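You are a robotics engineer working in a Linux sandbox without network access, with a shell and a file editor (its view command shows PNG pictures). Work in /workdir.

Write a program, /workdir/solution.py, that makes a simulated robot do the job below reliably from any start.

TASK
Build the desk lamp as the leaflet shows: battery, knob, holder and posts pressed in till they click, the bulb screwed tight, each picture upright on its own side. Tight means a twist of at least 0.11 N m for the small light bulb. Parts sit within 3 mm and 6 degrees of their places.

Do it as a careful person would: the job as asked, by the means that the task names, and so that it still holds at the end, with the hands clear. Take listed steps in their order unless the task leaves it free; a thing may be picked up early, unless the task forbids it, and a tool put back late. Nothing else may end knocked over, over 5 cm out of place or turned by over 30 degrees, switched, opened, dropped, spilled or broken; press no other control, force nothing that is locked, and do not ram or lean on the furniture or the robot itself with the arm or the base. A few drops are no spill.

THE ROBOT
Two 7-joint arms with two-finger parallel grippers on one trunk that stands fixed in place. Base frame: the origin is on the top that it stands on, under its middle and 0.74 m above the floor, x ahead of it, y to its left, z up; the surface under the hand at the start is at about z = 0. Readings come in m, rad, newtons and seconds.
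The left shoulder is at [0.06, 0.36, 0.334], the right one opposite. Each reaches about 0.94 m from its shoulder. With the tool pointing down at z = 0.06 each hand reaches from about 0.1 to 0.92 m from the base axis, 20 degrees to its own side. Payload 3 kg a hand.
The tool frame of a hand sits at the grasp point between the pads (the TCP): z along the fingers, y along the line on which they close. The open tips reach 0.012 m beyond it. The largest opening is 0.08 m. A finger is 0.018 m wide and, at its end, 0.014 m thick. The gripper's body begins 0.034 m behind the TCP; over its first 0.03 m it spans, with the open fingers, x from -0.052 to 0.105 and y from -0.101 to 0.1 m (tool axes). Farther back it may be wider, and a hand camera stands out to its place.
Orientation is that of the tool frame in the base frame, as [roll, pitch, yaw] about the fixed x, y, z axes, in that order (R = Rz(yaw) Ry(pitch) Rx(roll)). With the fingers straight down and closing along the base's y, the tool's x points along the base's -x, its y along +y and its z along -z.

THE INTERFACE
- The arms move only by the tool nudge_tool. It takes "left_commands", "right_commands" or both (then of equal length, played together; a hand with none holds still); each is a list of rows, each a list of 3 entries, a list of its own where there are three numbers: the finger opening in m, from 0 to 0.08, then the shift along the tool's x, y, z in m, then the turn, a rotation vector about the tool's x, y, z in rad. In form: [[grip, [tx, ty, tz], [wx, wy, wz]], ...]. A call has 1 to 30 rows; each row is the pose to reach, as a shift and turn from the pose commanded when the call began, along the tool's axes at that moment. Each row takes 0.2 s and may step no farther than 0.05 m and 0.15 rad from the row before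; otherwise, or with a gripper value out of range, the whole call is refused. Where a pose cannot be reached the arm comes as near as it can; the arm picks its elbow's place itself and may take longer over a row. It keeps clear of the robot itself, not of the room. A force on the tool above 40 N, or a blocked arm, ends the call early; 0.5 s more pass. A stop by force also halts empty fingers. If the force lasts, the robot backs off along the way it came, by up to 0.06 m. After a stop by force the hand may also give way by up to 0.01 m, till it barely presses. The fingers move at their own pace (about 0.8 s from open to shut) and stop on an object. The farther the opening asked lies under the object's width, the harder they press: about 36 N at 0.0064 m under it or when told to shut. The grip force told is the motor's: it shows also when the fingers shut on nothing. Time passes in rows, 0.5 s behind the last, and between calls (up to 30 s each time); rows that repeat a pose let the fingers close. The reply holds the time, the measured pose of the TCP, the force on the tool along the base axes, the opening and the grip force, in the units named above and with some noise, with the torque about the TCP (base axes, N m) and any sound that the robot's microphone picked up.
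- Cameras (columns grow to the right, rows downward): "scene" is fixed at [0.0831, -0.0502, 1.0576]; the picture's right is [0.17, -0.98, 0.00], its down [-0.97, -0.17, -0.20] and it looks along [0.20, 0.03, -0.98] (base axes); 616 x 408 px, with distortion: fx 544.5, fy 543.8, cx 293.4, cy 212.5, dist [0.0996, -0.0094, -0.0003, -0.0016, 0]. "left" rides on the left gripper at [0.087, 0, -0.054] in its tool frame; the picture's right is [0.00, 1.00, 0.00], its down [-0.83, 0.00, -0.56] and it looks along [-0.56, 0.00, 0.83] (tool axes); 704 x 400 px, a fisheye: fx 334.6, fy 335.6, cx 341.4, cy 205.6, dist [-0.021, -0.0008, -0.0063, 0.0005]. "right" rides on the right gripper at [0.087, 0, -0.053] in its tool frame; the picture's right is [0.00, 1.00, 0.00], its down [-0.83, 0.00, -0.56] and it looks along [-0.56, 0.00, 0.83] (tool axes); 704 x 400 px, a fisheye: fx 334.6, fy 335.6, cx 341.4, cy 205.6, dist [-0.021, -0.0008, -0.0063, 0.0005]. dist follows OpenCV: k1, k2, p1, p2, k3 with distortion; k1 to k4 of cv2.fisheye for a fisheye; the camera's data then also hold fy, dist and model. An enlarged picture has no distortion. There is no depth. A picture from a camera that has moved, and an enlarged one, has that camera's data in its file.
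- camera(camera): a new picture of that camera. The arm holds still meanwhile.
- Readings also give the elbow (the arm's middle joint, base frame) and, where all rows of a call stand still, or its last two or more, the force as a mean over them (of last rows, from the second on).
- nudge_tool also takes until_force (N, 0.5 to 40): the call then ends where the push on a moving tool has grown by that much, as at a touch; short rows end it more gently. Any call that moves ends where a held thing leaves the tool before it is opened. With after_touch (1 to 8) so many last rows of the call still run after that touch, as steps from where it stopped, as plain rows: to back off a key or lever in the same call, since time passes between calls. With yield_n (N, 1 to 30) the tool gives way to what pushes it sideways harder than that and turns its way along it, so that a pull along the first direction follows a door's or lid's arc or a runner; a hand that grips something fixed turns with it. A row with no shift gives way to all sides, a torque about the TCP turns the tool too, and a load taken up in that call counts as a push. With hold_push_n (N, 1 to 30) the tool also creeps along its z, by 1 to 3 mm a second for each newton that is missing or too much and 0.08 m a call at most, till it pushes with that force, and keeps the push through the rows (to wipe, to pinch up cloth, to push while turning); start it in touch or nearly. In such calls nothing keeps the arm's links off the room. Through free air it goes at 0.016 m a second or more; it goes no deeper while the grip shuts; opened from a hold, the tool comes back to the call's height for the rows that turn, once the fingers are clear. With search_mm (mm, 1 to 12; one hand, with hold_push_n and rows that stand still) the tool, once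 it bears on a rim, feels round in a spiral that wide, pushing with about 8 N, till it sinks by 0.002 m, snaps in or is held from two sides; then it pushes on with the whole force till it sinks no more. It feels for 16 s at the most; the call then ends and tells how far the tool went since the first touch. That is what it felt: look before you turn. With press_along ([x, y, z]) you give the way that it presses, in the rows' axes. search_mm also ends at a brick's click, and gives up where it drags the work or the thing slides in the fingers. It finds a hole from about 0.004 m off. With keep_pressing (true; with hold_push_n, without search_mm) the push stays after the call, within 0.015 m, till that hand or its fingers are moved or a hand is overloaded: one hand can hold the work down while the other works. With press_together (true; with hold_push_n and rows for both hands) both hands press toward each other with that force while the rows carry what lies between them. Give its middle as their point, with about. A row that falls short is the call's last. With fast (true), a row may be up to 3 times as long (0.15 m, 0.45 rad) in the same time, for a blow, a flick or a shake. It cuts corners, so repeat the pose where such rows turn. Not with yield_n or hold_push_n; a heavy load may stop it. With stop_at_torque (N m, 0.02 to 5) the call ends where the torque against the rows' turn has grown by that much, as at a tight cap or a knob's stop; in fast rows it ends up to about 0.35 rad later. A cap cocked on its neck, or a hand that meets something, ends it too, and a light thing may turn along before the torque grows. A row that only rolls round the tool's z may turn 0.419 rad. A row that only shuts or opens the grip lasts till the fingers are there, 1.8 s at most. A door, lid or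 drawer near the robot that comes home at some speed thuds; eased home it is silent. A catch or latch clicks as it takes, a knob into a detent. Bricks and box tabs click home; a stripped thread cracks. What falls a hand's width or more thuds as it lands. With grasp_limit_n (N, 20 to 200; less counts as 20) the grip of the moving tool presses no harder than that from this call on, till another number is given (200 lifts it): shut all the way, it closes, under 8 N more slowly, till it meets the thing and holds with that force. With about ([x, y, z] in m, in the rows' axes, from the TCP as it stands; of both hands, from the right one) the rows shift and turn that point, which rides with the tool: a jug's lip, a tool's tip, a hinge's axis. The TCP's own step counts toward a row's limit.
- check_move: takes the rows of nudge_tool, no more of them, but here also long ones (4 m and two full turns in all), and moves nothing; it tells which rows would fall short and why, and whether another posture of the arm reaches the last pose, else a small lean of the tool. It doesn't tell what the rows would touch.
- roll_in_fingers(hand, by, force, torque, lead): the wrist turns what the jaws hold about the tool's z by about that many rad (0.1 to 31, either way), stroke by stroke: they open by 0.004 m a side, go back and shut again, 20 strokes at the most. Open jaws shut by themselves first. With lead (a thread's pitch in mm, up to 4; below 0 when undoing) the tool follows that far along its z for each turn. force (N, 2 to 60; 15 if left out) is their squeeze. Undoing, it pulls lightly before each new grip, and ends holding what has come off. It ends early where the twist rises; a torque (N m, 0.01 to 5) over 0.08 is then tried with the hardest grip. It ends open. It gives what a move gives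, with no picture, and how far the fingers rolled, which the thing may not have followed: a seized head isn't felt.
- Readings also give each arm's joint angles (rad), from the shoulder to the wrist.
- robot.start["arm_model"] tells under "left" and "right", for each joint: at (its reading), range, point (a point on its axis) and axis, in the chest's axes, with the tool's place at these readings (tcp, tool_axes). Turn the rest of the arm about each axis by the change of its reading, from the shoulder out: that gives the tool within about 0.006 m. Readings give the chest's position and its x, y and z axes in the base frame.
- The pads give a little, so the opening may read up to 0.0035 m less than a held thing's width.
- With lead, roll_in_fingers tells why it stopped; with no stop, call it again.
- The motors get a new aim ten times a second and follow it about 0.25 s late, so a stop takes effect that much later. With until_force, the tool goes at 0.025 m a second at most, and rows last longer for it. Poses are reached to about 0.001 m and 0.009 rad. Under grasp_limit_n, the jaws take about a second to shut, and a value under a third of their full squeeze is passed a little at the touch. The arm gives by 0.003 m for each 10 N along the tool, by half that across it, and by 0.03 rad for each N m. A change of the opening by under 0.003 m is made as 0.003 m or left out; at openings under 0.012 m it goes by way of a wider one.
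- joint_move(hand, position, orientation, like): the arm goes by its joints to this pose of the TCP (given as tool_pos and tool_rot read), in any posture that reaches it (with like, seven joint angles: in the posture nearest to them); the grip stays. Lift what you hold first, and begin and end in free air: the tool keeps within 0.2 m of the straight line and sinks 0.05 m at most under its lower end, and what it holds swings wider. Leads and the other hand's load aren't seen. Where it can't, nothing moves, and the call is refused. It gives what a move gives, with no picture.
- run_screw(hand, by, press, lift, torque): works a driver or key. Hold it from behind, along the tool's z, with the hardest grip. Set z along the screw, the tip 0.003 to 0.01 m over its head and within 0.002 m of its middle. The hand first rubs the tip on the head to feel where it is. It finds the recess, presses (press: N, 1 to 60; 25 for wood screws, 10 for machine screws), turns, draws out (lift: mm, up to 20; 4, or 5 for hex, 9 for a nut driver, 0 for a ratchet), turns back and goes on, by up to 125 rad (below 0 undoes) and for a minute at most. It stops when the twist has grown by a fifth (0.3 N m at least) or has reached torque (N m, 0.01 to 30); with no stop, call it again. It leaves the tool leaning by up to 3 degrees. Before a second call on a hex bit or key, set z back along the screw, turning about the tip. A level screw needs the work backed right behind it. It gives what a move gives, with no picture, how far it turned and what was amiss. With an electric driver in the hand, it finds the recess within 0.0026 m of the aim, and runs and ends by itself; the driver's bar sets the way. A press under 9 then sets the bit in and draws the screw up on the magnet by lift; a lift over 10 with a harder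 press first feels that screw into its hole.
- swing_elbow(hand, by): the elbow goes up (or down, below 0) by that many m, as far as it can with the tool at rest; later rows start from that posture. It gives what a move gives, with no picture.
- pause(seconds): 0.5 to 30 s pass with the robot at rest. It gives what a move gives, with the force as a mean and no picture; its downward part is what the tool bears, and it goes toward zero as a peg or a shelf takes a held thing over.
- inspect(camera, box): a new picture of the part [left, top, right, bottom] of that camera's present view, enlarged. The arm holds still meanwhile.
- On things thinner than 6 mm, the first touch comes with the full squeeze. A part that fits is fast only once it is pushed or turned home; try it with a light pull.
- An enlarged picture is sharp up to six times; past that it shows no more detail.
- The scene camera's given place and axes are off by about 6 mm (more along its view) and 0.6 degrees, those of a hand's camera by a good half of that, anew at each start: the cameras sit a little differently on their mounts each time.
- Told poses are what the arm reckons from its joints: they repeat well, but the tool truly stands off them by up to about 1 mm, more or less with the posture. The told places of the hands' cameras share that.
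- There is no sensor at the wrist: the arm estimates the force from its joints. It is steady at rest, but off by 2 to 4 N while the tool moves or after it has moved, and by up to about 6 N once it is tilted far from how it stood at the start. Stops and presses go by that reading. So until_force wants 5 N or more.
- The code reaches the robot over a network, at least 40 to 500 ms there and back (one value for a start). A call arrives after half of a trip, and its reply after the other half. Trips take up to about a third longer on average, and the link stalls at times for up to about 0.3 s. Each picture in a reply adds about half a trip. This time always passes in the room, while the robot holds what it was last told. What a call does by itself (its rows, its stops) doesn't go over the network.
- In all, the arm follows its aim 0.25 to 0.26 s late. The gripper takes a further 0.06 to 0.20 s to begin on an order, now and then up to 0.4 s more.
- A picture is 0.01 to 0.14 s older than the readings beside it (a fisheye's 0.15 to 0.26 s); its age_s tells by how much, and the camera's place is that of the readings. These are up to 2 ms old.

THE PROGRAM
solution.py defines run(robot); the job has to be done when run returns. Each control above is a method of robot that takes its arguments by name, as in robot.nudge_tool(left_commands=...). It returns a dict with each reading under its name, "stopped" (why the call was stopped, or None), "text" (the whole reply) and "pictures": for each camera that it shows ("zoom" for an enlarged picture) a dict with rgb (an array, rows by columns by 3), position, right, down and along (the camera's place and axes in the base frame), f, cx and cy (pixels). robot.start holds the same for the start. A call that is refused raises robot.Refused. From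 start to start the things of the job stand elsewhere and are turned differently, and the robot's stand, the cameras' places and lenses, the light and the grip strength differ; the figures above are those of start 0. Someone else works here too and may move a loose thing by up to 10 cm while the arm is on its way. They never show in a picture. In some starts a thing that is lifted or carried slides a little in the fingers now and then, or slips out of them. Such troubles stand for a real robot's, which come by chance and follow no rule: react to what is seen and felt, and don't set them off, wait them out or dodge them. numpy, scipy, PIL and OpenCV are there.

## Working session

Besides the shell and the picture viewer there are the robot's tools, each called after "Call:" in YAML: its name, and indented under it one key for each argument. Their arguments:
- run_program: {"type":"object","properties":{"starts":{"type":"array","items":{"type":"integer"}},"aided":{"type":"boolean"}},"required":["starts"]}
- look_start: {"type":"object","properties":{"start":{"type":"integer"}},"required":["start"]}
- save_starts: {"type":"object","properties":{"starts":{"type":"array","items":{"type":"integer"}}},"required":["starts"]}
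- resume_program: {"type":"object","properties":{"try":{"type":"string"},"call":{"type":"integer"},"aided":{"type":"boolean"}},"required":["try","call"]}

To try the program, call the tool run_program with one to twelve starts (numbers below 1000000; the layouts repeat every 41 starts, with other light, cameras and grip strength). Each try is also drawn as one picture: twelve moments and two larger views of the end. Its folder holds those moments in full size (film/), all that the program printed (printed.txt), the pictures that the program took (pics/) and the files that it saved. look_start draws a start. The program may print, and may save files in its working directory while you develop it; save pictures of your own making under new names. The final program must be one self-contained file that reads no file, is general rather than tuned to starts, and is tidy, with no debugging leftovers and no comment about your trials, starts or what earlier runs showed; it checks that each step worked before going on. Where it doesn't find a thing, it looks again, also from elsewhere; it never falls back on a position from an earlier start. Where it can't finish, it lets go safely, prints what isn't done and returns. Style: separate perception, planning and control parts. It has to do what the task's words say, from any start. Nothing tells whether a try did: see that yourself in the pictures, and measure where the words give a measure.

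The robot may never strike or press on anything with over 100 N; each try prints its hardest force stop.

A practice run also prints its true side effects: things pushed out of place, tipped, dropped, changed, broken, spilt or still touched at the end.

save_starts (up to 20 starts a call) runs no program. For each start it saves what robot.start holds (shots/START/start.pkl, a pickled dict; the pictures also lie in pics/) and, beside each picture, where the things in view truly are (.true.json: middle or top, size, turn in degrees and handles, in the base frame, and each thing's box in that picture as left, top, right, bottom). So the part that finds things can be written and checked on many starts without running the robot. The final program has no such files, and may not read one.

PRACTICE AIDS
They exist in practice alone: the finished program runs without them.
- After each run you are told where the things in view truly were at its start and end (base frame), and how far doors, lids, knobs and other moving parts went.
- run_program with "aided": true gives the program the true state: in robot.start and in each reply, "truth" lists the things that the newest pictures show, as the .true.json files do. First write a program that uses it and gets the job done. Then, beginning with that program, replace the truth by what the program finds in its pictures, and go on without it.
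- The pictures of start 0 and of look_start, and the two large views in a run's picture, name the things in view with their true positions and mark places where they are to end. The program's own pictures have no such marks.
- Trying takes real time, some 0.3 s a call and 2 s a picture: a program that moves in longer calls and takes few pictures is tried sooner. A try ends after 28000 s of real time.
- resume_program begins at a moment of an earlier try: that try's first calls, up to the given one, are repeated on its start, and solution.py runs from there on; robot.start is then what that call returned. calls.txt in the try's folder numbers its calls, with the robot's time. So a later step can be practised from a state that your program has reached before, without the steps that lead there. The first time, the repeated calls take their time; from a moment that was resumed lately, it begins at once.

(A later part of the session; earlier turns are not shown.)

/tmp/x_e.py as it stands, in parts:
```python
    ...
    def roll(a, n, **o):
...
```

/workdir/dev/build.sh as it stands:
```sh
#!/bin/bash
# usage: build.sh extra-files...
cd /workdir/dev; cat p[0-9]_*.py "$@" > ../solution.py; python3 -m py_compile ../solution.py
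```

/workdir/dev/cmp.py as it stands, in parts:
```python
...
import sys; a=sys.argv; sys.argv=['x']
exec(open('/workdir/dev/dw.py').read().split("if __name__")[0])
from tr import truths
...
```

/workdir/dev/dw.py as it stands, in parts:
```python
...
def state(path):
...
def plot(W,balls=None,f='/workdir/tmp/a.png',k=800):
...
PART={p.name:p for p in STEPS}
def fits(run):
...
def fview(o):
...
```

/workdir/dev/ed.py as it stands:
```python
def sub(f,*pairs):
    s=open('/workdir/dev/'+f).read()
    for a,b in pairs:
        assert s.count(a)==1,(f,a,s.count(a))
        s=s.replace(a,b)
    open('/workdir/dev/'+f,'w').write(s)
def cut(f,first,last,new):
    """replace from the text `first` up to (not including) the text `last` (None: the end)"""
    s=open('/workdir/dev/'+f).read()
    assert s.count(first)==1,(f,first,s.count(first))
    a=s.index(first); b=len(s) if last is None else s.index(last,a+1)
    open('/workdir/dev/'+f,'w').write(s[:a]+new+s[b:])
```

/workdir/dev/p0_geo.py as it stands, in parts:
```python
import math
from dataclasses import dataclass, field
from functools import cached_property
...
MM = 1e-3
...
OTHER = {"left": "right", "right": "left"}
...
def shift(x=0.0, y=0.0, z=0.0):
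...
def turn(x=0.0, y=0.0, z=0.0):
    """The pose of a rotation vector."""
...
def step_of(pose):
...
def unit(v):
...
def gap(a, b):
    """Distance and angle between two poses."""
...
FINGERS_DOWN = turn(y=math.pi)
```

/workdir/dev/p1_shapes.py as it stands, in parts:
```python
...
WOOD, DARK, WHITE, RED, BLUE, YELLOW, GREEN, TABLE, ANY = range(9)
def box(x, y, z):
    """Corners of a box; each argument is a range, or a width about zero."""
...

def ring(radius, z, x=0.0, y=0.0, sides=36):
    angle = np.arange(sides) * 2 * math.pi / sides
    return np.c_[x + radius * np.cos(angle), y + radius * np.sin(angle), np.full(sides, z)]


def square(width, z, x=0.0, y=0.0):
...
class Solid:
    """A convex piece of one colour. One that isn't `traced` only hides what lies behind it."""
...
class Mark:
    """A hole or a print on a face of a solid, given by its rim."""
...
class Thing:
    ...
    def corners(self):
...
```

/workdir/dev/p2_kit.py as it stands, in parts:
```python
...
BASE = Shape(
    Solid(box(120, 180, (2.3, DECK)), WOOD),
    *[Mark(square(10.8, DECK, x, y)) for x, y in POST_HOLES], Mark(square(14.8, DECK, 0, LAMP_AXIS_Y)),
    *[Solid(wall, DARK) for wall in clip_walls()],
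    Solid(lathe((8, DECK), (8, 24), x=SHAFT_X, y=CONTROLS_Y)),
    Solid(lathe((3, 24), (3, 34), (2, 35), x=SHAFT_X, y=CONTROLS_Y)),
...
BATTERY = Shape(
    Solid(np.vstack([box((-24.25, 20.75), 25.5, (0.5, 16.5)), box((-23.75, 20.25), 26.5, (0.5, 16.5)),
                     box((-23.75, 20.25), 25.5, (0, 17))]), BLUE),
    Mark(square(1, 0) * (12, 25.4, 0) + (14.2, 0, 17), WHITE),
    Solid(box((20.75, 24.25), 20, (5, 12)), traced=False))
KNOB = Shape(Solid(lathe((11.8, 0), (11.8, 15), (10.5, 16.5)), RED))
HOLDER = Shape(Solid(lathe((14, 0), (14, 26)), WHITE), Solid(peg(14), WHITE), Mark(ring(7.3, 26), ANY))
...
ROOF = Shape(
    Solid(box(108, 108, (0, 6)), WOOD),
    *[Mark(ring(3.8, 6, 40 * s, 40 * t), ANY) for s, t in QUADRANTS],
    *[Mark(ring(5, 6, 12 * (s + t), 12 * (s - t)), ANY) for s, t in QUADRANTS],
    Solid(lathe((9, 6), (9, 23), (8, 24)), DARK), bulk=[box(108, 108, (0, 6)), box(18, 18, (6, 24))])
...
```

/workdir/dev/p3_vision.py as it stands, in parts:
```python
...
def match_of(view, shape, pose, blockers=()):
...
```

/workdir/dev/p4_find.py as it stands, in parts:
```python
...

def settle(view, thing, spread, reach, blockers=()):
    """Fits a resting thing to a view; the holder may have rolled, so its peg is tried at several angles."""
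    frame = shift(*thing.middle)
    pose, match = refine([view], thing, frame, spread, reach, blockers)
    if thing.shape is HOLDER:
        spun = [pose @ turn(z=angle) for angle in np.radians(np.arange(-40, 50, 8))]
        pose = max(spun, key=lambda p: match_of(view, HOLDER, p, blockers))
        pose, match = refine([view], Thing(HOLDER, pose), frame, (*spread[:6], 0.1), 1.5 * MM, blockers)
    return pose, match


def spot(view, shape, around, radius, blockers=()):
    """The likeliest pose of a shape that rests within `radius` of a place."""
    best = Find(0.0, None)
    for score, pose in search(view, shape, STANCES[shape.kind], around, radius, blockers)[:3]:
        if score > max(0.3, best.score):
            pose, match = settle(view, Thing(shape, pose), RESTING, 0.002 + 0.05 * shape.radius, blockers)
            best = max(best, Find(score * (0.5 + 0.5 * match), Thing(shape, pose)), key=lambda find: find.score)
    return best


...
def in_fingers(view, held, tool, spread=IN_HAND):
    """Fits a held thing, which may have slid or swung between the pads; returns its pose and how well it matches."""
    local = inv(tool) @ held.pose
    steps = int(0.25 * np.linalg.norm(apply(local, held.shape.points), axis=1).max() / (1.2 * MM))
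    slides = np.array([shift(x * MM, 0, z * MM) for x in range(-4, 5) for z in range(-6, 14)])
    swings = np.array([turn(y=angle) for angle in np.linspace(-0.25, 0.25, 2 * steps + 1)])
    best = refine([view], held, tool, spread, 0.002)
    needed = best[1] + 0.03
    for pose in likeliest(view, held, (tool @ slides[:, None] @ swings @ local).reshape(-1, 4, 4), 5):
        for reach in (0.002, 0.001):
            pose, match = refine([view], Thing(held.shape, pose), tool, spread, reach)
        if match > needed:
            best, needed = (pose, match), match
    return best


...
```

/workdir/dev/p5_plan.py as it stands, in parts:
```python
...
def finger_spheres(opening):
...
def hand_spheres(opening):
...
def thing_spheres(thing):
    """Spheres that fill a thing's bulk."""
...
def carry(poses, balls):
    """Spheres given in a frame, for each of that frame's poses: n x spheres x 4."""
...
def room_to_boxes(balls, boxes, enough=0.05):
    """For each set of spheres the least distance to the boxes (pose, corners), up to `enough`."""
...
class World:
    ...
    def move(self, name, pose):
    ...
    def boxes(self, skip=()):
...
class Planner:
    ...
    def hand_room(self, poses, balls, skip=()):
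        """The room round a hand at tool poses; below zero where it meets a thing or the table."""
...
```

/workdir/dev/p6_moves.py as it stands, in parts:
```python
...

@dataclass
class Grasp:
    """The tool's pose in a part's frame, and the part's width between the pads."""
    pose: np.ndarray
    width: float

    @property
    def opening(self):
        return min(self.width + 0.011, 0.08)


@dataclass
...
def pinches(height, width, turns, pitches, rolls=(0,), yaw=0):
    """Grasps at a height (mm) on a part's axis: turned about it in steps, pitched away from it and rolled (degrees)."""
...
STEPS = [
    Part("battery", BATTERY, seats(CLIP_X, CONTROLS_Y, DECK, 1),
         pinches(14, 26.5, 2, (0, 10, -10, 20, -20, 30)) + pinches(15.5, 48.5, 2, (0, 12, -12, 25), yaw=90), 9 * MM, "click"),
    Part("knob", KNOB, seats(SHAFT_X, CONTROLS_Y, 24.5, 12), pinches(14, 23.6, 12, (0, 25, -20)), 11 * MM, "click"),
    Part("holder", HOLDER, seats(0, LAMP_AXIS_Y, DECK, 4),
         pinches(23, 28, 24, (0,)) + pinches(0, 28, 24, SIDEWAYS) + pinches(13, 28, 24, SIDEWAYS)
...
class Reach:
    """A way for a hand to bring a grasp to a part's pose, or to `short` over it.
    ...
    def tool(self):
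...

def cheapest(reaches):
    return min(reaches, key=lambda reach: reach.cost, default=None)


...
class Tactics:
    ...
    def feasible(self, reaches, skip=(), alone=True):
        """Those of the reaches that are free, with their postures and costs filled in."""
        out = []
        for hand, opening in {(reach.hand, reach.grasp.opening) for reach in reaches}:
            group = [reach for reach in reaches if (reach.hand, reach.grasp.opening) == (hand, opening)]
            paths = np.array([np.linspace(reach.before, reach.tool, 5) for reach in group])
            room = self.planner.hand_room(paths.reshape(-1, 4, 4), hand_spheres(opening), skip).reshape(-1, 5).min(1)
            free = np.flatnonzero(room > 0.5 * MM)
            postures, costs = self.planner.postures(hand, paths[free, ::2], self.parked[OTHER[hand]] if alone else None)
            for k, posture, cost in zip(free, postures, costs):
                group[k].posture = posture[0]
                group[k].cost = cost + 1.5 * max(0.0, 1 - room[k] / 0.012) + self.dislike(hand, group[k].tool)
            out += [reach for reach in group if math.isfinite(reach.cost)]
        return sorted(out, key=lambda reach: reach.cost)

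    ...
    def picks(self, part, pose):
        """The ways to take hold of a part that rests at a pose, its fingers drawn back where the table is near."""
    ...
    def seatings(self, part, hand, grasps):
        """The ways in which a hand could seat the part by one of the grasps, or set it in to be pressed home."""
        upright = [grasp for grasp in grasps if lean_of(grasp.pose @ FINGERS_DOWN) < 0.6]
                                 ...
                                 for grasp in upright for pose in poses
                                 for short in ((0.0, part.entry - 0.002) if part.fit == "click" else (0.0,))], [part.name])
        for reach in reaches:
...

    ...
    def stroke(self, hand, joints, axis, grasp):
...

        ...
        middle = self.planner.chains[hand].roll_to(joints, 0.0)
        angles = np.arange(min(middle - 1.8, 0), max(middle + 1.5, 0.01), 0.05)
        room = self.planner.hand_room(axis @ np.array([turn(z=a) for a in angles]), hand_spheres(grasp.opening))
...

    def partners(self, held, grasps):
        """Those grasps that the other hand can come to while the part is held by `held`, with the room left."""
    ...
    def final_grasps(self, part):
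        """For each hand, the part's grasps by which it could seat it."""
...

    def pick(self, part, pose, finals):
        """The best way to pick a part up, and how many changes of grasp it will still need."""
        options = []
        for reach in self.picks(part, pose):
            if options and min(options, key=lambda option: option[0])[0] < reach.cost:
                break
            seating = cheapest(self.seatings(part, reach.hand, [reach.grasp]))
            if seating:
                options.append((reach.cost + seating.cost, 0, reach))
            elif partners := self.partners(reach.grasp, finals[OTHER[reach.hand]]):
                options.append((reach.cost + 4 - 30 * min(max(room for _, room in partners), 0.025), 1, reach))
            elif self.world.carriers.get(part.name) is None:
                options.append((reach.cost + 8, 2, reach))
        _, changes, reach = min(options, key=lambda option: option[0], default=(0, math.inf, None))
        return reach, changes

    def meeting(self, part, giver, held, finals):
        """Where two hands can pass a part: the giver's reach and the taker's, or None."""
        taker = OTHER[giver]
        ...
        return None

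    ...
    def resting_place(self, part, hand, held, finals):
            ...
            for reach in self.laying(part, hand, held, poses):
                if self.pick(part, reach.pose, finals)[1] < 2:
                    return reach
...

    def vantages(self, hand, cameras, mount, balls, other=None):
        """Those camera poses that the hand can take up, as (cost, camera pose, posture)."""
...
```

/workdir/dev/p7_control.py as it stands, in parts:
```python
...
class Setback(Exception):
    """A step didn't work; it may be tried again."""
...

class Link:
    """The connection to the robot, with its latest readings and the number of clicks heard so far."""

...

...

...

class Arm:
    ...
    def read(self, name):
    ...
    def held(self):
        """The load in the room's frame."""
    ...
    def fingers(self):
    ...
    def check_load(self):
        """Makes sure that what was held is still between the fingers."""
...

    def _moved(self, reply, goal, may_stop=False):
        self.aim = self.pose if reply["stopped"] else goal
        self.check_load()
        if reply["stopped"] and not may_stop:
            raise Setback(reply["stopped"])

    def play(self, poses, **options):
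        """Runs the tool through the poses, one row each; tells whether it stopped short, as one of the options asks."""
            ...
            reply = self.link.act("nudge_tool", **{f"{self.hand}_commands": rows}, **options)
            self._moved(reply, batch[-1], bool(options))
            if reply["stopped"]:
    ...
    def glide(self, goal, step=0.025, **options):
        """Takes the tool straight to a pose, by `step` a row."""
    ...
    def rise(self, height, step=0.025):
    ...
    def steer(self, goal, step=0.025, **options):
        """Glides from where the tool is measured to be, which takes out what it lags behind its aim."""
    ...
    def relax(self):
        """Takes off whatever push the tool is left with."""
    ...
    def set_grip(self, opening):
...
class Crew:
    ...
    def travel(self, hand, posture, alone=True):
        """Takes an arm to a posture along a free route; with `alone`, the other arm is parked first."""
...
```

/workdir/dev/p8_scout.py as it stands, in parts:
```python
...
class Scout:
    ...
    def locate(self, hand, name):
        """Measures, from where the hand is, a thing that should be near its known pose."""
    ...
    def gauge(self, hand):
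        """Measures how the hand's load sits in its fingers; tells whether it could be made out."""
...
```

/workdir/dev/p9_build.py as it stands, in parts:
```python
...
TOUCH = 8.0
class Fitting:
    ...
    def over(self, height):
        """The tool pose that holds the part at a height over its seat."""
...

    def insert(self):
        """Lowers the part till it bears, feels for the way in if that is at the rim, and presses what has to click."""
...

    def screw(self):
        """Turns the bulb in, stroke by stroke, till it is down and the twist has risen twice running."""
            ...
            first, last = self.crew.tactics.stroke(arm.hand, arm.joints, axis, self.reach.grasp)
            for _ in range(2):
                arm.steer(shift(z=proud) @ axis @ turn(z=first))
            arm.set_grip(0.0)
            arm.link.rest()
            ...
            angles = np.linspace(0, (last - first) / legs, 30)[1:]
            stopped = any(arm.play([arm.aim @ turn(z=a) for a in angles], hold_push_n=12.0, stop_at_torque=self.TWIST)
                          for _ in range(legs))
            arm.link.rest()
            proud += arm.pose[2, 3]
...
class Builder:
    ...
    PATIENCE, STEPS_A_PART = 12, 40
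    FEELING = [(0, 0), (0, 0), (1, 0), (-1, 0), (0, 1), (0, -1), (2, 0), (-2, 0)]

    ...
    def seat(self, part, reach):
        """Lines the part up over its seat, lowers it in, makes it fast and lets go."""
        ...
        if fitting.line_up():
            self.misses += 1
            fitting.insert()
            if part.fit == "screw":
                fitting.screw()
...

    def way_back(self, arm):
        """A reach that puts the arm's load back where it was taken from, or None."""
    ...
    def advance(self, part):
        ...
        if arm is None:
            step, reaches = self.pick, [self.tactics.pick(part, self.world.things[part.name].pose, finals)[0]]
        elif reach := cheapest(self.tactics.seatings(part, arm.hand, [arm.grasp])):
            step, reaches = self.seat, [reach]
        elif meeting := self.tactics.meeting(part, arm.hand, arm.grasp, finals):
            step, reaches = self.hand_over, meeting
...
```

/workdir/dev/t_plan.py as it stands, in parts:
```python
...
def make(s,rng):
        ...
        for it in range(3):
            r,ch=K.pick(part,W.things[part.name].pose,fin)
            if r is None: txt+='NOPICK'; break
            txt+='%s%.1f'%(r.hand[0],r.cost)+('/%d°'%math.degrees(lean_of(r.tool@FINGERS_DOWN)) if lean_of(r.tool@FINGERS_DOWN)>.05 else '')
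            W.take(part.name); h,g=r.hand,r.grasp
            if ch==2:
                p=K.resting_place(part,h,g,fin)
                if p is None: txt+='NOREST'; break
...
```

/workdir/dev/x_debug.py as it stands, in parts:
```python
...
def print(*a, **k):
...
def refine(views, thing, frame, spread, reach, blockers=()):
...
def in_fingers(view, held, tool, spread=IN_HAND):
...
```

```bash
cd /workdir/dev; cat > /tmp/e.py <<'EOF'
import sys; sys.path.insert(0,'/workdir/dev')
from ed import *
sub('p1_shapes.py',('''def ring(radius''','''def rounded(corners, radius):
    """Points of a box whose edges are rounded off."""
    ways = unit(np.array([way for way in itertools.product((-1.0, 0.0, 1.0), repeat=3) if any(way)]))
    return ((corners - radius * np.sign(corners - corners.mean(0)))[:, None] + radius * ways).reshape(-1, 3)


def ring(radius'''))
sub('p0_geo.py',('import math\n','import itertools\nimport math\nfrom contextlib import suppress\n'))
cut('p2_kit.py','    Solid(np.vstack([box((-24.25','    Solid(box((20.75, 24.25)','''    Solid(rounded(box((-24.25, 20.75), 26.5, (0, 17)), 1.5), BLUE),
    Mark(square(1, 0) * (11.5, 24.5, 0) + (14, 0, 17), WHITE, traced=False),
''')
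# the holder's spin
cut('p4_find.py','def settle(','def spot(','''def respin(view, thing, frame, spread, blockers=()):
    """Fits the turn of a round thing, which may have rolled, about its own axis; returns its pose and how well it matches."""
    angles = np.radians(np.arange(-40, 50, 8))
    merit = [match_of(view, thing.shape, thing.pose @ turn(z=angle), blockers) - 0.05 * abs(angle) for angle in angles]
    pose = thing.pose @ turn(z=angles[np.argmax(merit)])
    return refine([view], Thing(thing.shape, pose), frame, (*spread[:6], 0.1), 1.5 * MM, blockers)


def settle(view, thing, spread, reach, blockers=()):
    """Fits a resting thing to a view."""
    frame = shift(*thing.middle)
    pose, match = refine([view], thing, frame, spread, reach, blockers)
    return respin(view, Thing(HOLDER, pose), frame, spread, blockers) if thing.shape is HOLDER else (pose, match)


''')
sub('p4_find.py',('''            best, needed = (pose, match), match
    return best
''','''            best, needed = (pose, match), match
    return respin(view, Thing(held.shape, best[0]), tool, spread) if held.shape in (HOLDER, ROOF) else best
'''))
sub('p6_moves.py',
('pinches(15.5, 48.5','pinches(17.5, 48.5'),
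('(0.0, part.entry - 0.002) if','(0.0, part.entry - 0.003) if'),
('''        for hand, opening in {(reach.hand, reach.grasp.opening) for reach in reaches}:
            group = [reach for reach in reaches if (reach.hand, reach.grasp.opening) == (hand, opening)]
''','''        for hand, width in sorted({(reach.hand, reach.grasp.width) for reach in reaches}):
            group = [reach for reach in reaches if (reach.hand, reach.grasp.width) == (hand, width)]
            balls = np.vstack([hand_spheres(group[0].grasp.opening), finger_spheres(width)])
'''),
('paths.reshape(-1, 4, 4), hand_spheres(opening), skip)','paths.reshape(-1, 4, 4), balls, skip)'),
('np.arange(min(middle - 1.8, 0), max(middle + 1.5, 0.01), 0.05)','np.arange(np.clip(middle - 1.6, -3.0, 0), max(middle + 1.4, 0.01), 0.05)'),
('''    def vantages(self, hand, cameras, mount''','''    def shove(self, part):
        """A push of open fingers on a side of the base that makes room to fit the part.

        Returns the reach to the push's start and the shift of the base, or None."""
        world, riders = self.world, ["base", *self.world.riders("base")]
        base = world.things["base"]
        for distance, (side, half) in itertools.product((0.025, 0.05, 0.075, 0.1), enumerate((0.06, 0.09, 0.06, 0.09))):
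            facing = turn(z=side * math.pi / 2)
            push = (base.pose @ facing)[:3, 0] * distance
            sweep = np.array([shift(*push * share) for share in np.linspace(0.3, 1.1, 5)])
            if room_to_boxes(carry(sweep, thing_spheres(base)), world.boxes(riders)).min() < 0.002:
                continue
            grasps = [Grasp(facing @ shift(-half - 0.018, along, 0.018) @ turn(z=flip) @ FINGERS_DOWN, 0.08)
                      for along in (0, 0.025, -0.025) for flip in (0, math.pi)]
            downs = self.feasible([Reach(hand, grasp, base.pose, shift(z=0.06) @ base.pose @ grasp.pose)
                                   for hand in HANDS for grasp in grasps])
            pushes = self.feasible([Reach(down.hand, down.grasp, shift(*push * (1 + 0.009 / distance)) @ base.pose, down.tool)
                                    for down in downs], riders)
            world.move("base", shift(*push) @ base.pose)
            helps = pushes and self.pick(part, world.things[part.name].pose, self.final_grasps(part))[0]
            world.move("base", base.pose)
            if helps:
                return next(down for down in downs if (down.hand, id(down.grasp)) == (pushes[0].hand, id(pushes[0].grasp))), push
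        return None

    def vantages(self, hand, cameras, mount'''),
('''        options = []
        for reach in self.picks(part, pose):''','''        options = []
        for reach in self.picks(part, pose) if any(finals.values()) else []:'''))
sub('p7_control.py',
('''class Link:''','''class OutOfReach(Setback):
    """An arm couldn't follow its rows."""


class Link:'''),
('''    def _moved(self, reply, goal, may_stop=False):
        self.aim = self.pose if reply["stopped"] else goal
        self.check_load()
        if reply["stopped"] and not may_stop:
            raise Setback(reply["stopped"])
''','''    def _moved(self, reply, goal, options=()):
        fell_short = "out of reach" in reply["text"]
        self.aim = self.pose if reply["stopped"] or fell_short or "hold_push_n" in options else goal
        self.check_load()
        if fell_short:
            raise OutOfReach(f"the {self.hand} arm fell short")
        if reply["stopped"] and not options:
            raise Setback(reply["stopped"])
'''),
('self._moved(reply, batch[-1], bool(options))','self._moved(reply, batch[-1], options)'))
cut('p9_build.py','    def insert(self):','    def screw(self):','''    def lower(self):
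        """Lowers the part till it bears: slowly through the mouth and over the last stretch."""
        entry, end = self.part.entry, self.reach.short - 0.002
        heights = [*np.arange(entry + 0.001, entry - 0.004, -0.0012), *np.arange(entry - 0.005, 0.012, -0.008),
                   *np.arange(min(entry - 0.005, 0.01), end, -0.002), end]
        for _ in range(3):
            rest = [self.over(height) for height in heights if height < self.proud or height == end]
            if not self.arm.play(rest, until_force=TOUCH) or self.part.fit != "slide" or self.at_rim or self.proud < self.HOME:
                return

    def insert(self, feel):
        """Lowers the part and presses what has to click; with `feel`, it first feels round for the way in."""
        arm, fit, short = self.arm, self.part.fit, self.reach.short
        self.clicks_before = self.crew.link.clicks
        self.lower()
        if feel and fit in ("click", "loose") and self.at_rim and not self.clicked:
            arm.play([arm.aim] * 5, hold_push_n=12.0, search_mm=2.5, press_along=(-arm.pose[2, :3]).tolist())
        if fit == "click" and not self.clicked:
            arm.link.rest()
            arm.aim = arm.pose
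            arm.glide(shift(z=short - 0.012 - self.proud) @ arm.aim, 0.0015, until_force=self.PRESS * (0.6 if short else 1))
        arm.relax()
        if fit in ("click", "loose") and not self.clicked:
            self.scout.gauge(arm.hand)
        still_out = {"click": self.part.entry - 0.0015, "screw": 0.011, "slide": 0.012, "loose": 0.004}[fit]
        if self.proud > still_out and not (fit == "click" and self.clicked):
            arm.rise(self.part.entry + 0.012 - self.proud)
            raise Setback(f"the {self.part.name} didn't go in")

''')
sub('p9_build.py',
('''            for _ in range(2):
                arm.steer(shift(z=proud) @ axis @ turn(z=first))
''','''            with suppress(OutOfReach):
                for _ in range(2):
                    arm.steer(shift(z=proud) @ axis @ turn(z=first))
'''),
('''            stopped = any(arm.play([arm.aim @ turn(z=a) for a in angles], hold_push_n=12.0, stop_at_torque=self.TWIST)
                          for _ in range(legs))
''','''            stopped = False
            with suppress(OutOfReach):
                stopped = any(arm.play([arm.aim @ turn(z=a) for a in angles], hold_push_n=12.0, stop_at_torque=self.TWIST)
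                              for _ in range(legs))
'''),
('''            self.misses += 1
            fitting.insert()
''','''            self.misses += 1
            fitting.insert(feel=self.misses % 2 == 0)
'''),
('FEELING = [(0, 0), (0, 0), (1, 0), (-1, 0), (0, 1), (0, -1), (2, 0), (-2, 0)]','FEELING = [(0, 0), (0, 0), (0, 0), (1, 0), (-1, 0), (0, 1), (0, -1), (2, 0), (-2, 0)]'),
('''    def way_back(self, arm):''','''    def shove(self, reach, push):
        """Pushes the base along the table with open fingers."""
        arm = self.arms[reach.hand]
        self.crew.travel(reach.hand, reach.posture)
        arm.set_grip(arm.WIDE)
        self.scout.locate(reach.hand, "base")
        base = self.world.things["base"]
        if gap(base.pose @ reach.grasp.pose, reach.tool)[0] > 0.005:
            return
        if not arm.steer(reach.tool, until_force=TOUCH):
            arm.glide(shift(*push + 0.009 * unit(push)) @ arm.aim, 0.003, until_force=20.0)
            pushed = (arm.pose[:3, 3] - reach.tool[:3, 3]) @ unit(push) - 0.009
            self.world.move("base", shift(*max(pushed, 0) * unit(push)) @ base.pose)
            arm.glide(shift(*-0.006 * unit(push)) @ arm.aim)
        arm.rise(0.06)
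        self.scout.locate(reach.hand, "base")

    def way_back(self, arm):'''),
('''            step, reaches = self.pick, [self.tactics.pick(part, self.world.things[part.name].pose, finals)[0]]
''','''            step, reaches = self.pick, [self.tactics.pick(part, self.world.things[part.name].pose, finals)[0]]
            if reaches[0] is None and (shove := self.tactics.shove(part)):
                return self.shove(*shove)
'''))
EOF
python3 /tmp/e.py; ./build.sh x_debug.py; cat > /tmp/z.py <<'EOF'
import sys; sys.path.insert(0,"/workdir/dev"); sys.argv=['x']
exec(open('/workdir/dev/dw.py').read().split("if __name__")[0])
F=fits('020_start2')
for n in (38,39,41,43,47,49,51):
    o=F[n]; v=fview(o); t=time.time(); pose,m=in_fingers(v,Thing(HOLDER,o['prior']),o['frame'],o['spread']); print(n,'%.2f %.2f'%(o['match'],m),np.degrees(step_of(inv(o['pose'])@pose)[5]).round(1),'%.1fs'%(time.time()-t))
F=fits('020_start1')
for n in (27,28,30,32):
    o=F[n]; v=fview(o); t=time.time(); pose,m=in_fingers(v,Thing(HOLDER,o['prior']),o['frame'],o['spread']); print(n,o['shape'],'%.2f %.2f'%(o['match'],m),np.degrees(step_of(inv(o['pose'])@pose)[5]).round(1),'%.1fs'%(time.time()-t))
import glob
W,K=state(glob.glob('/workdir/runs/018_start9/state_battery.pkl')[0]); t=time.time(); p=PART['battery']
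print({h:len(g) for h,g in K.final_grasps(p).items()}); r=K.shove(p); print(r and (r[0].hand,r[0].tool[:3,3],r[1]),time.time()-t)
EOF
OMP_NUM_THREADS=1 python3 /tmp/z.py; python3 cmp.py 020_start1 30 32
```

```text
38 0.52 0.53 -2.4 0.6s
39 0.69 0.68 -1.4 0.5s
41 0.69 0.69 -8.1 0.5s
43 0.60 0.61 -7.2 0.5s
47 0.65 0.68 -7.3 0.5s
49 0.70 0.69 -6.9 0.4s
51 0.65 0.66 -7.2 0.5s
27 HOLDER 0.56 0.56 -0.5 0.5s
28 HOLDER 0.69 0.69 0.2 0.5s
30 HOLDER 0.69 0.68 -0.3 0.5s
32 HOLDER 0.69 0.68 -0.3 0.5s
30 204 gauge HOLDER 0.69 err [ 0.18  0.4  -0.18] yaw -172.5 true 7.0 lean 0.1 
31 207 locate BASE 0.83 err [0.05 0.   0.52] yaw 97.3 true 97.0 lean 0.1 
32 208 gauge HOLDER 0.69 err [-0.15  0.58 -0.04] yaw -172.6 true 7.0 lean 0.1 Traceback (most recent call last):
  File "/tmp/z.py", line 10, in <module>
    W,K=state(glob.glob('/workdir/runs/018_start9/state_battery.pkl')[0]); t=time.time(); p=PART['battery']
              ~~~~~~~~~~~~~~~~~~~~~~~~~~~~~~~~~~~~~~~~~~~~~~~~~~~~~~~^^^
IndexError: list index out of range
```

```bash
cd /workdir/dev; python3 - <<'EOF'
import re
s=open('t_plan.py').read()
s=s.replace("""            if r is None: txt+='NOPICK'; break
""","""            if r is None:
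                sh=K.shove(part)
                if sh is None: txt+='NOPICK'; break
                txt+='PUSH%s'%(sh[1][:2]*1e3).round(); W.move('base',shift(*sh[1])@W.things['base'].pose); fin=K.final_grasps(part); continue
""")
open('t_plan.py','w').write(s)
EOF
(OMP_NUM_THREADS=1 python3 t_plan.py "[9,0,2,4,6,8,10,12,14,16]" > /tmp/pa.txt 2>&1 &  OMP_NUM_THREADS=1 python3 t_plan.py "[1,3,5,7,11,13,15,17,18,19]" > /tmp/pb.txt 2>&1; wait); cat /tmp/pa.txt /tmp/pb.txt | sed -E 's/post :[lr][0-9.]+>[0-9.]+ //g' | cut -c1-260
```

```text
missing lamp parts stand 9 batter:NOPICK knob:r1.3/25°>3.3 holder:l0.2(z0,0.17,0.9)>1.0 bulb:r0.3(z8,0.23,0.5)>1.0 post 1:r0.0>0.1 post 2:r0.0>0.2 post 3:l0.0>1.4 post 4:r0.0>1.4 tree:l0.5>0.5 rocket:l0.5>1.4 star:l0.3>0.8 heart:l0.6>1.3 roof:l1.9/25°>0.5 15s
0 batter:l3.2/11°>4.5 knob:r0.8>0.7 holder:l0.0(z0,0.17,0.7)>0.1 bulb:r1.1/14°_l0.7(z8,0.17,0.8)>0.0 post 1:r1.0>0.3 post 2:r1.5/15°>0.3 post 3:r2.2/15°>0.3 post 4:r1.6/15°>0.3 tree:l0.5>0.5 rocket:l0.4>0.1 star:l0.1>0.3 heart:l0.6>0.0 roof:r2.2>0.0 11s
2 batter:l0.0>1.3 knob:l1.7>0.7 holder:NOPICK bulb:r0.1(z8,0.23,0.5)>0.2 post 1:r0.0>0.0 post 2:r0.0>0.7 post 3:r0.2>0.0 post 4:r0.4>0.4 tree:l0.7>0.5 rocket:l0.6>0.1 star:l0.3>0.2 heart:l0.7>0.0 roof:r1.3>0.2 16s
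missing lamp parts stand 4 batter:l2.7/29°>2.3 knob:r0.9>0.8 holder:l0.1(z0,0.17,0.7)>0.6 bulb:r0.1(z8,0.23,0.5)>0.6 post 1:l0.0>0.5 post 2:r0.0>0.1 post 3:r0.1>0.9 post 4:r0.3>0.1 tree:l0.7>0.3 rocket:l0.3>0.8 star:l0.0>0.3 heart:l0.6>0.8 roof:r3.2>0.5 11s
6 batter:r0.2>1.7 knob:r0.0>1.0 holder:l0.2(z0,0.17,0.7)>0.1 bulb:l2.9(z8,0.17,0.8)>0.0 post 1:r0.0>0.0 post 2:r0.2>0.0 post 3:r0.4>0.0 post 4:r0.7>0.0 tree:l0.7>0.0 rocket:l2.1/14°>0.3 star:l1.5/14°>0.3 heart:l1.5/14°>0.3 roof:r1.8>0.0 11s
8 batter:l0.3>1.3 knob:l2.5/19°>1.1 holder:r0.4_l0.7(z0,0.23,0.7)>0.1 bulb:l3.8(z8,0.17,0.8)>0.0 post 1:r0.1>0.0 post 2:r0.4>0.0 post 3:r0.7>0.0 post 4:r0.9>0.0 tree:l0.1>0.0 rocket:l0.0>0.0 star:l0.0>0.0 heart:l0.1>0.0 roof:r2.3>0.0 11s
missing lamp parts stand 10 batter:r0.0>1.3 knob:l0.7>0.7 holder:r0.0(z0,0.17,0.7)>0.1 bulb:r2.9/21°_l0.8(z8,0.17,0.8)>0.0 post 1:l0.5>0.0 post 2:l1.0>0.0 post 3:r1.7/14°>0.3 post 4:r1.4/14°>0.3 tree:l0.4>0.0 rocket:l0.3>0.0 star:l0.1>0.0 heart:l0.5>0.0 roof:r
missing lamp parts stand 12 batter:r0.4>1.3 knob:r0.4>0.7 holder:r0.9(z0,0.17,0.7)>0.1 bulb:l1.3(z8,0.17,0.8)>0.0 post 1:l0.6>0.0 post 2:l1.1>0.0 post 3:r2.1/14°>0.3 post 4:r1.5/14°>0.3 tree:l0.7>0.0 rocket:l0.2>0.0 star:l0.0>0.0 heart:l0.5>0.0 roof:r2.4/20°>0
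14 batter:l1.3>1.9 knob:l2.2/19°>1.1 holder:l0.7(z0,0.17,0.7)>0.1 bulb:r0.9(z8,0.23,0.5)>0.0 post 1:l0.2>0.0 post 2:r0.6>0.0 post 3:r1.0>0.3 post 4:r1.2>0.0 tree:r6.2/14°>0.3 rocket:l1.4/14°>0.3 star:l0.6>0.0 heart:r4.2/14°>0.4 roof:r2.5/20°>0.4 9s
16 batter:l0.3>1.3 knob:r0.6>0.7 holder:l0.4(z0,0.23,0.7)>0.1 bulb:r2.2/14°(z7,0.17,0.5)>0.0 post 1:r0.0>0.0 post 2:r0.0>0.0 post 3:r0.3>0.0 post 4:r0.4>0.0 tree:l0.4>0.1 rocket:l0.2>0.0 star:l0.0>0.0 heart:l0.4>0.0 roof:r1.9>0.0 10s
missing lamp parts stand 1 batter:r1.3>1.3 knob:l0.9>1.3 holder:r0.9/15°(z0,0.17,0.5)>0.8 bulb:l0.0(z8,0.17,0.8)>0.0 post 1:l0.1>0.9 post 2:r0.7/14°>0.6 post 3:r0.1>0.0 post 4:r0.3>0.4 tree:l0.4>0.8 rocket:l0.7>0.4 star:r1.6>0.4 heart:l0.6>0.6 roof:r4.0/19°>0.
missing lamp parts stand 3 batter:l1.1>1.4 knob:l1.1>0.7 holder:l1.5_l0.8(z0,0.17,0.7)>0.1 bulb:r0.3_l0.7(z8,0.17,0.8)>0.0 post 1:r0.8>0.0 post 2:r1.0>0.0 post 3:r1.0>0.0 post 4:r0.9>0.0 tree:l0.0>0.0 rocket:l0.0>0.0 star:l0.0>0.0 heart:l0.1>0.0 roof:r1.8>0.0 
5 batter:r0.4>1.9 knob:r1.4/20°>1.1 holder:l1.3/14°(z0,0.17,0.7)>0.1 bulb:l0.0(z8,0.17,0.8)>0.0 post 1:l0.0>0.3 post 2:r0.1>0.0 post 3:r0.2>0.3 post 4:r0.3>0.0 tree:l0.4>0.1 rocket:l0.4>0.5 star:l0.2>0.1 heart:l0.5>0.5 roof:l1.8/25°>0.5 10s
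missing lamp parts stand 7 batter:r0.1>1.3 knob:l0.9>0.7 holder:l0.1(z0,0.17,0.7)>0.4 bulb:l0.2(z8,0.17,0.8)>0.3 post 1:r0.0>0.5 post 2:r0.1>0.8 post 3:r0.3>0.0 post 4:r0.5>0.1 tree:l0.7/15°>1.1 rocket:l0.0>0.8 star:l0.0>0.6 heart:l0.1>0.4 roof:r4.0/19°>0.6 11
11 batter:l2.0>1.3 knob:r0.1>0.7 holder:l4.8/14°_l0.5(z0,0.17,0.7)>0.1 bulb:r0.4(z8,0.17,0.8)>0.3 post 1:r0.7>0.6 post 2:r1.4>0.0 post 3:r1.9/14°>0.3 post 4:r1.5/14°>0.3 tree:l0.2>0.5 rocket:l0.0>0.1 star:l0.0>0.5 heart:l0.1>0.0 roof:r2.8/25°>0.5 11s
Traceback (most recent call last):
  File "/workdir/dev/t_plan.py", line 30, in <module>
    W,K=make(s,np.random.default_rng(s)); line=[]; t0=time.time()
        ~~~~^^^^^^^^^^^^^^^^^^^^^^^^^^^^
  File "/workdir/dev/t_plan.py", line 26, in make
    t=T['lamp leaflet']; W.put('leaflet',Thing(LEAFLET,tpose(t)@shift(0,-.093,.006)@turn(x=math.pi/3)))
      ~^^^^^^^^^^^^^^^^
KeyError: 'lamp leaflet'
```

```bash
cd /workdir/dev; ls ../runs/019_start9 ../runs/018_start9 | head -30; cat > /tmp/z.py <<'EOF'
import sys; sys.argv=['x']
exec(open('/workdir/dev/t_plan.py').read().split("if __name__")[0])
exec('def plot'+open('/workdir/dev/dw.py').read().split('def plot')[1].split('PART=')[0])
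W,K=make(9,np.random.default_rng(9)); a=plot(W,f=None)
base=W.things['base']
for distance,(side,half) in itertools.product((0.025, 0.05, 0.075, 0.1), enumerate((0.06, 0.09, 0.06, 0.09))):
    facing = turn(z=side * math.pi / 2); push = (base.pose @ facing)[:3, 0] * distance
    sweep = np.array([shift(*push * share) for share in np.linspace(0.3, 1.1, 5)])
    room=room_to_boxes(carry(sweep, thing_spheres(base)), W.boxes(['base'])).min()
    W.move('base',shift(*push)@base.pose); f={h:len(g) for h,g in K.final_grasps(STEPS[0]).items()}; W.move('base',base.pose)
    print(distance,side,'%.1f'%(room*1e3),f)
W,K=make(2,np.random.default_rng(2)); b=plot(W,f=None)
cv2.imwrite('/workdir/tmp/a.png',np.hstack([a[100:720,150:900],b[100:720,150:900]]))
EOF
OMP_NUM_THREADS=1 python3 /tmp/z.py
```

```text
../runs/018_start9:
calls.txt
film
film.png
log.txt
pics
printed.txt
solution.py
texts.txt
truth.pkl

../runs/019_start9:
calls.txt
film
film.png
log.txt
pics
printed.txt
solution.py
texts.txt
truth.pkl
missing lamp parts stand 0.025 0 18.8 {'left': 0, 'right': 0}
0.025 1 23.6 {'left': 0, 'right': 0}
0.025 2 12.2 {'left': 0, 'right': 0}
0.025 3 -9.7 {'left': 0, 'right': 0}
0.05 0 21.1 {'left': 1, 'right': 1}
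0.05 1 30.7 {'left': 2, 'right': 3}
0.05 2 12.4 {'left': 0, 'right': 0}
0.05 3 -22.0 {'left': 0, 'right': 0}
0.075 0 23.4 {'left': 3, 'right': 4}
0.075 1 26.9 {'left': 5, 'right': 5}
0.075 2 12.3 {'left': 0, 'right': 0}
0.075 3 -29.2 {'left': 0, 'right': 0}
0.1 0 25.7 {'left': 12, 'right': 6}
0.1 1 -0.4 {'left': 14, 'right': 19}
0.1 2 12.3 {'left': 0, 'right': 1}
0.1 3 -29.2 {'left': 0, 'right': 0}
```

View /workdir/tmp/a.png

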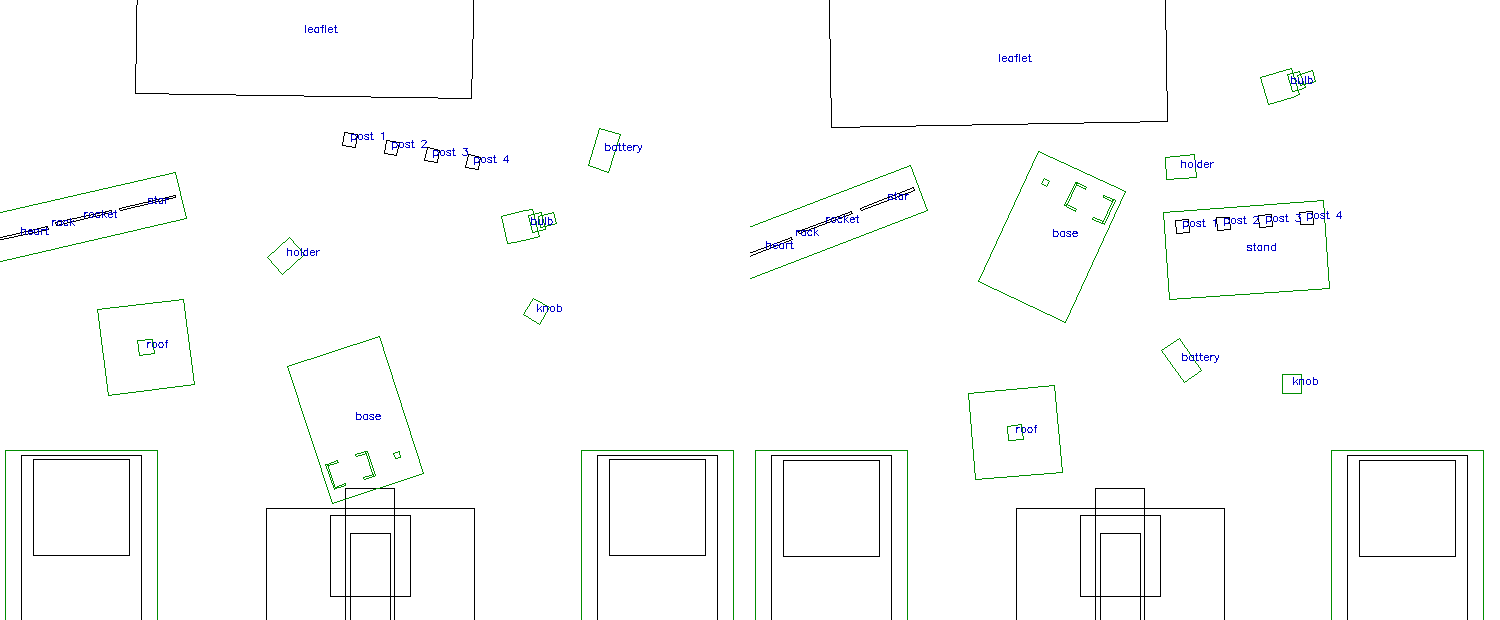

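```bash
cd /workdir/dev; cat > /tmp/z.py <<'EOF'
import sys; sys.argv=['x']
exec(open('/workdir/dev/t_plan.py').read().split("if __name__")[0])
W,K=make(9,np.random.default_rng(9)); base=W.things['base']
for distance in (.05,.075):
  for along in (0,.025,.03,.035):
    for flip in (0,math.pi):
        g=Grasp(shift(-.078,along,.018)@turn(z=flip)@FINGERS_DOWN,.08); push=base.pose[:3,0]*distance
        T=base.pose@g.pose
        print(distance,along,flip>0,(K.planner.hand_room(np.array([shift(z=.06)@T,T]),hand_spheres(.08))*1e3).round(1),(K.planner.hand_room(np.array([shift(*push*k)@T for k in(.5,1,1.15)]),hand_spheres(.08),['base'])*1e3).round(1),
          [(r.hand,round(r.cost,1)) for r in K.feasible([Reach(h,g,base.pose,shift(z=.06)@T) for h in HANDS])],
          [(r.hand,round(r.cost,1)) for r in K.feasible([Reach(h,g,shift(*push*1.15)@base.pose,T) for h in HANDS],['base'])])
EOF
OMP_NUM_THREADS=1 python3 /tmp/z.py
```

```text
missing lamp parts stand 0.05 0 False [12.4 -0.3] [-12.2 -25.6 -23.3] [] []
0.05 0 True [12.4 -0.3] [-12.2 -25.6 -23.3] [] []
0.05 0.025 False [20.2  8.8] [ 0.3 -1.8  0.5] [('right', np.float64(1.4))] []
0.05 0.025 True [20.2  8.8] [ 0.3 -1.8  0.5] [('right', np.float64(1.4))] []
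0.05 0.03 False [22.2  8.8] [4.5 2.9 5.3] [('right', np.float64(1.4))] [('right', np.float64(1.7)), ('left', np.float64(2.6))]
0.05 0.03 True [22.2  8.8] [4.5 2.9 5.3] [('right', np.float64(1.4))] [('right', np.float64(1.7)), ('left', np.float64(2.6))]
0.05 0.035 False [24.8  8.8] [ 8.9  7.7 10. ] [('right', np.float64(1.5))] [('right', np.float64(1.1)), ('left', np.float64(2.0))]
0.05 0.035 True [24.8  8.8] [ 8.9  7.7 10. ] [('right', np.float64(1.5))] [('right', np.float64(1.1)), ('left', np.float64(2.0))]
0.075 0 False [12.4 -0.3] [-24.1 -17.9 -14.4] [] []
0.075 0 True [12.4 -0.3] [-24.1 -17.9 -14.4] [] []
0.075 0.025 False [20.2  8.8] [-4.2  5.9  9.4] [('right', np.float64(1.4))] []
0.075 0.025 True [20.2  8.8] [-4.2  5.9  9.4] [('right', np.float64(1.4))] []
0.075 0.03 False [22.2  8.8] [ 0.8 10.7 14.1] [('right', np.float64(1.4))] [('right', np.float64(1.8)), ('left', np.float64(2.6))]
0.075 0.03 True [22.2  8.8] [ 0.8 10.7 14.1] [('right', np.float64(1.4))] [('right', np.float64(1.8)), ('left', np.float64(2.6))]
0.075 0.035 False [24.8  8.8] [ 5.8 15.4 18.9] [('right', np.float64(1.5))] [('right', np.float64(1.1)), ('left', np.float64(2.0))]
0.075 0.035 True [24.8  8.8] [ 5.8 15.4 18.9] [('right', np.float64(1.5))] [('right', np.float64(1.1)), ('left', np.float64(2.0))]
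```

```bash
cd /workdir/dev; cat > /tmp/e.py <<'EOF'
import sys; sys.path.insert(0,'/workdir/dev')
from ed import *
cut('p6_moves.py','    def shove(self, part):','    def vantages(self, hand, cameras, mount','''    def shove(self, part):
        """A push of open fingers on a side of the base that makes room to fit the part.

        Returns the reach to the push's start and the shift of the base, or None."""
        world, lamp = self.world, ["base", *self.world.riders("base")]
        base, options = world.things["base"], []
        for distance, side in itertools.product((0.025, 0.05, 0.075, 0.1), range(4)):
            facing, (depth, breadth) = turn(z=side * math.pi / 2), np.roll(BASE.high[:2], side)
            way = (base.pose @ facing)[:3, 0]
            sweep = np.array([shift(*way * distance * share) for share in np.linspace(0.3, 1.1, 5)])
            if room_to_boxes(carry(sweep, thing_spheres(base)), world.boxes(lamp)).min() < 0.002:
                continue
            grasps = [Grasp(facing @ shift(-depth - 0.018, along, 0.018) @ turn(z=flip) @ FINGERS_DOWN, 0.08)
                      for along in np.linspace(-1, 1, 5) * (breadth - 0.055) for flip in (0, math.pi)]
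            starts = self.feasible([Reach(hand, grasp, base.pose, shift(z=0.06) @ base.pose @ grasp.pose)
                                    for hand in HANDS for grasp in grasps])
            pushes = [Reach(start.hand, start.grasp, shift(*way * (distance + 0.009)) @ base.pose, start.tool) for start in starts]
            if self.feasible(pushes, lamp):
                start, push = min(zip(starts, pushes), key=lambda pair: pair[0].cost + pair[1].cost)
                world.move("base", shift(*way * distance) @ base.pose)
                options.append((self.pick(part, world.things[part.name].pose, self.final_grasps(part)).cost
                                + 0.3 * push.cost + 10 * distance, start, way * distance))
                world.move("base", base.pose)
        cost, *best = min(options, key=lambda option: option[0], default=(math.inf,))
        return best if math.isfinite(cost) else None

''')
cut('p6_moves.py','    def pick(self, part, pose, finals):','    def meeting(','''    def pick(self, part, pose, finals):
        """The best way to pick a part up, going by what it takes from there to its seat."""
        best = Choice()
        for reach in self.picks(part, pose) if any(finals.values()) else []:
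            if best.cost < reach.cost:
                break
            if seating := cheapest(self.seatings(part, reach.hand, [reach.grasp])):
                choice = Choice(reach, reach.cost + seating.cost, 0)
            elif partners := self.partners(reach.grasp, finals[OTHER[reach.hand]]):
                choice = Choice(reach, reach.cost + 4 - 30 * min(max(room for _, room in partners), 0.025), 1)
            else:
                choice = Choice(reach, reach.cost + 8, 2) if self.world.carriers.get(part.name) is None else best
            best = cheapest([best, choice])
        return best

''')
sub('p6_moves.py',('''def cheapest(reaches):
    return min(reaches, key=lambda reach: reach.cost, default=None)
''','''@dataclass
class Choice:
    """A reach to pick a part up, with the cost of the whole way to its seat and the changes of grasp on that way."""
    reach: Reach = None
    cost: float = math.inf
    changes: float = math.inf


def cheapest(options):
    return min(options, key=lambda option: option.cost, default=None)
'''),('self.pick(part, reach.pose, finals)[1] < 2','self.pick(part, reach.pose, finals).changes < 2'))
sub('p9_build.py',('self.world.things[part.name].pose, finals)[0]]','self.world.things[part.name].pose, finals).reach]'))
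sub('t_plan.py',('r,ch=K.pick(part,W.things[part.name].pose,fin)','c=K.pick(part,W.things[part.name].pose,fin); r,ch=c.reach,c.changes'))
EOF
python3 /tmp/e.py; ./build.sh x_debug.py;  OMP_NUM_THREADS=1 python3 t_plan.py "[9]"
```

```text
missing lamp parts stand 9 batter:PUSH[ 31. -95.]r0.6/10°>2.3 knob:l1.3>1.9 holder:l0.2(z0,0.17,0.9)>0.8 bulb:r0.3(z8,0.23,0.5)>0.0 post 1:l0.0>0.0 post 2:l0.0>0.1 post 3:r0.0>1.3 post 4:l0.5>1.0 tree:l0.5>0.0 rocket:l0.5>0.5 star:l0.3>0.3 heart:l1.2/15°>0.8 roof:l1.9/25°>0.5 20s
```

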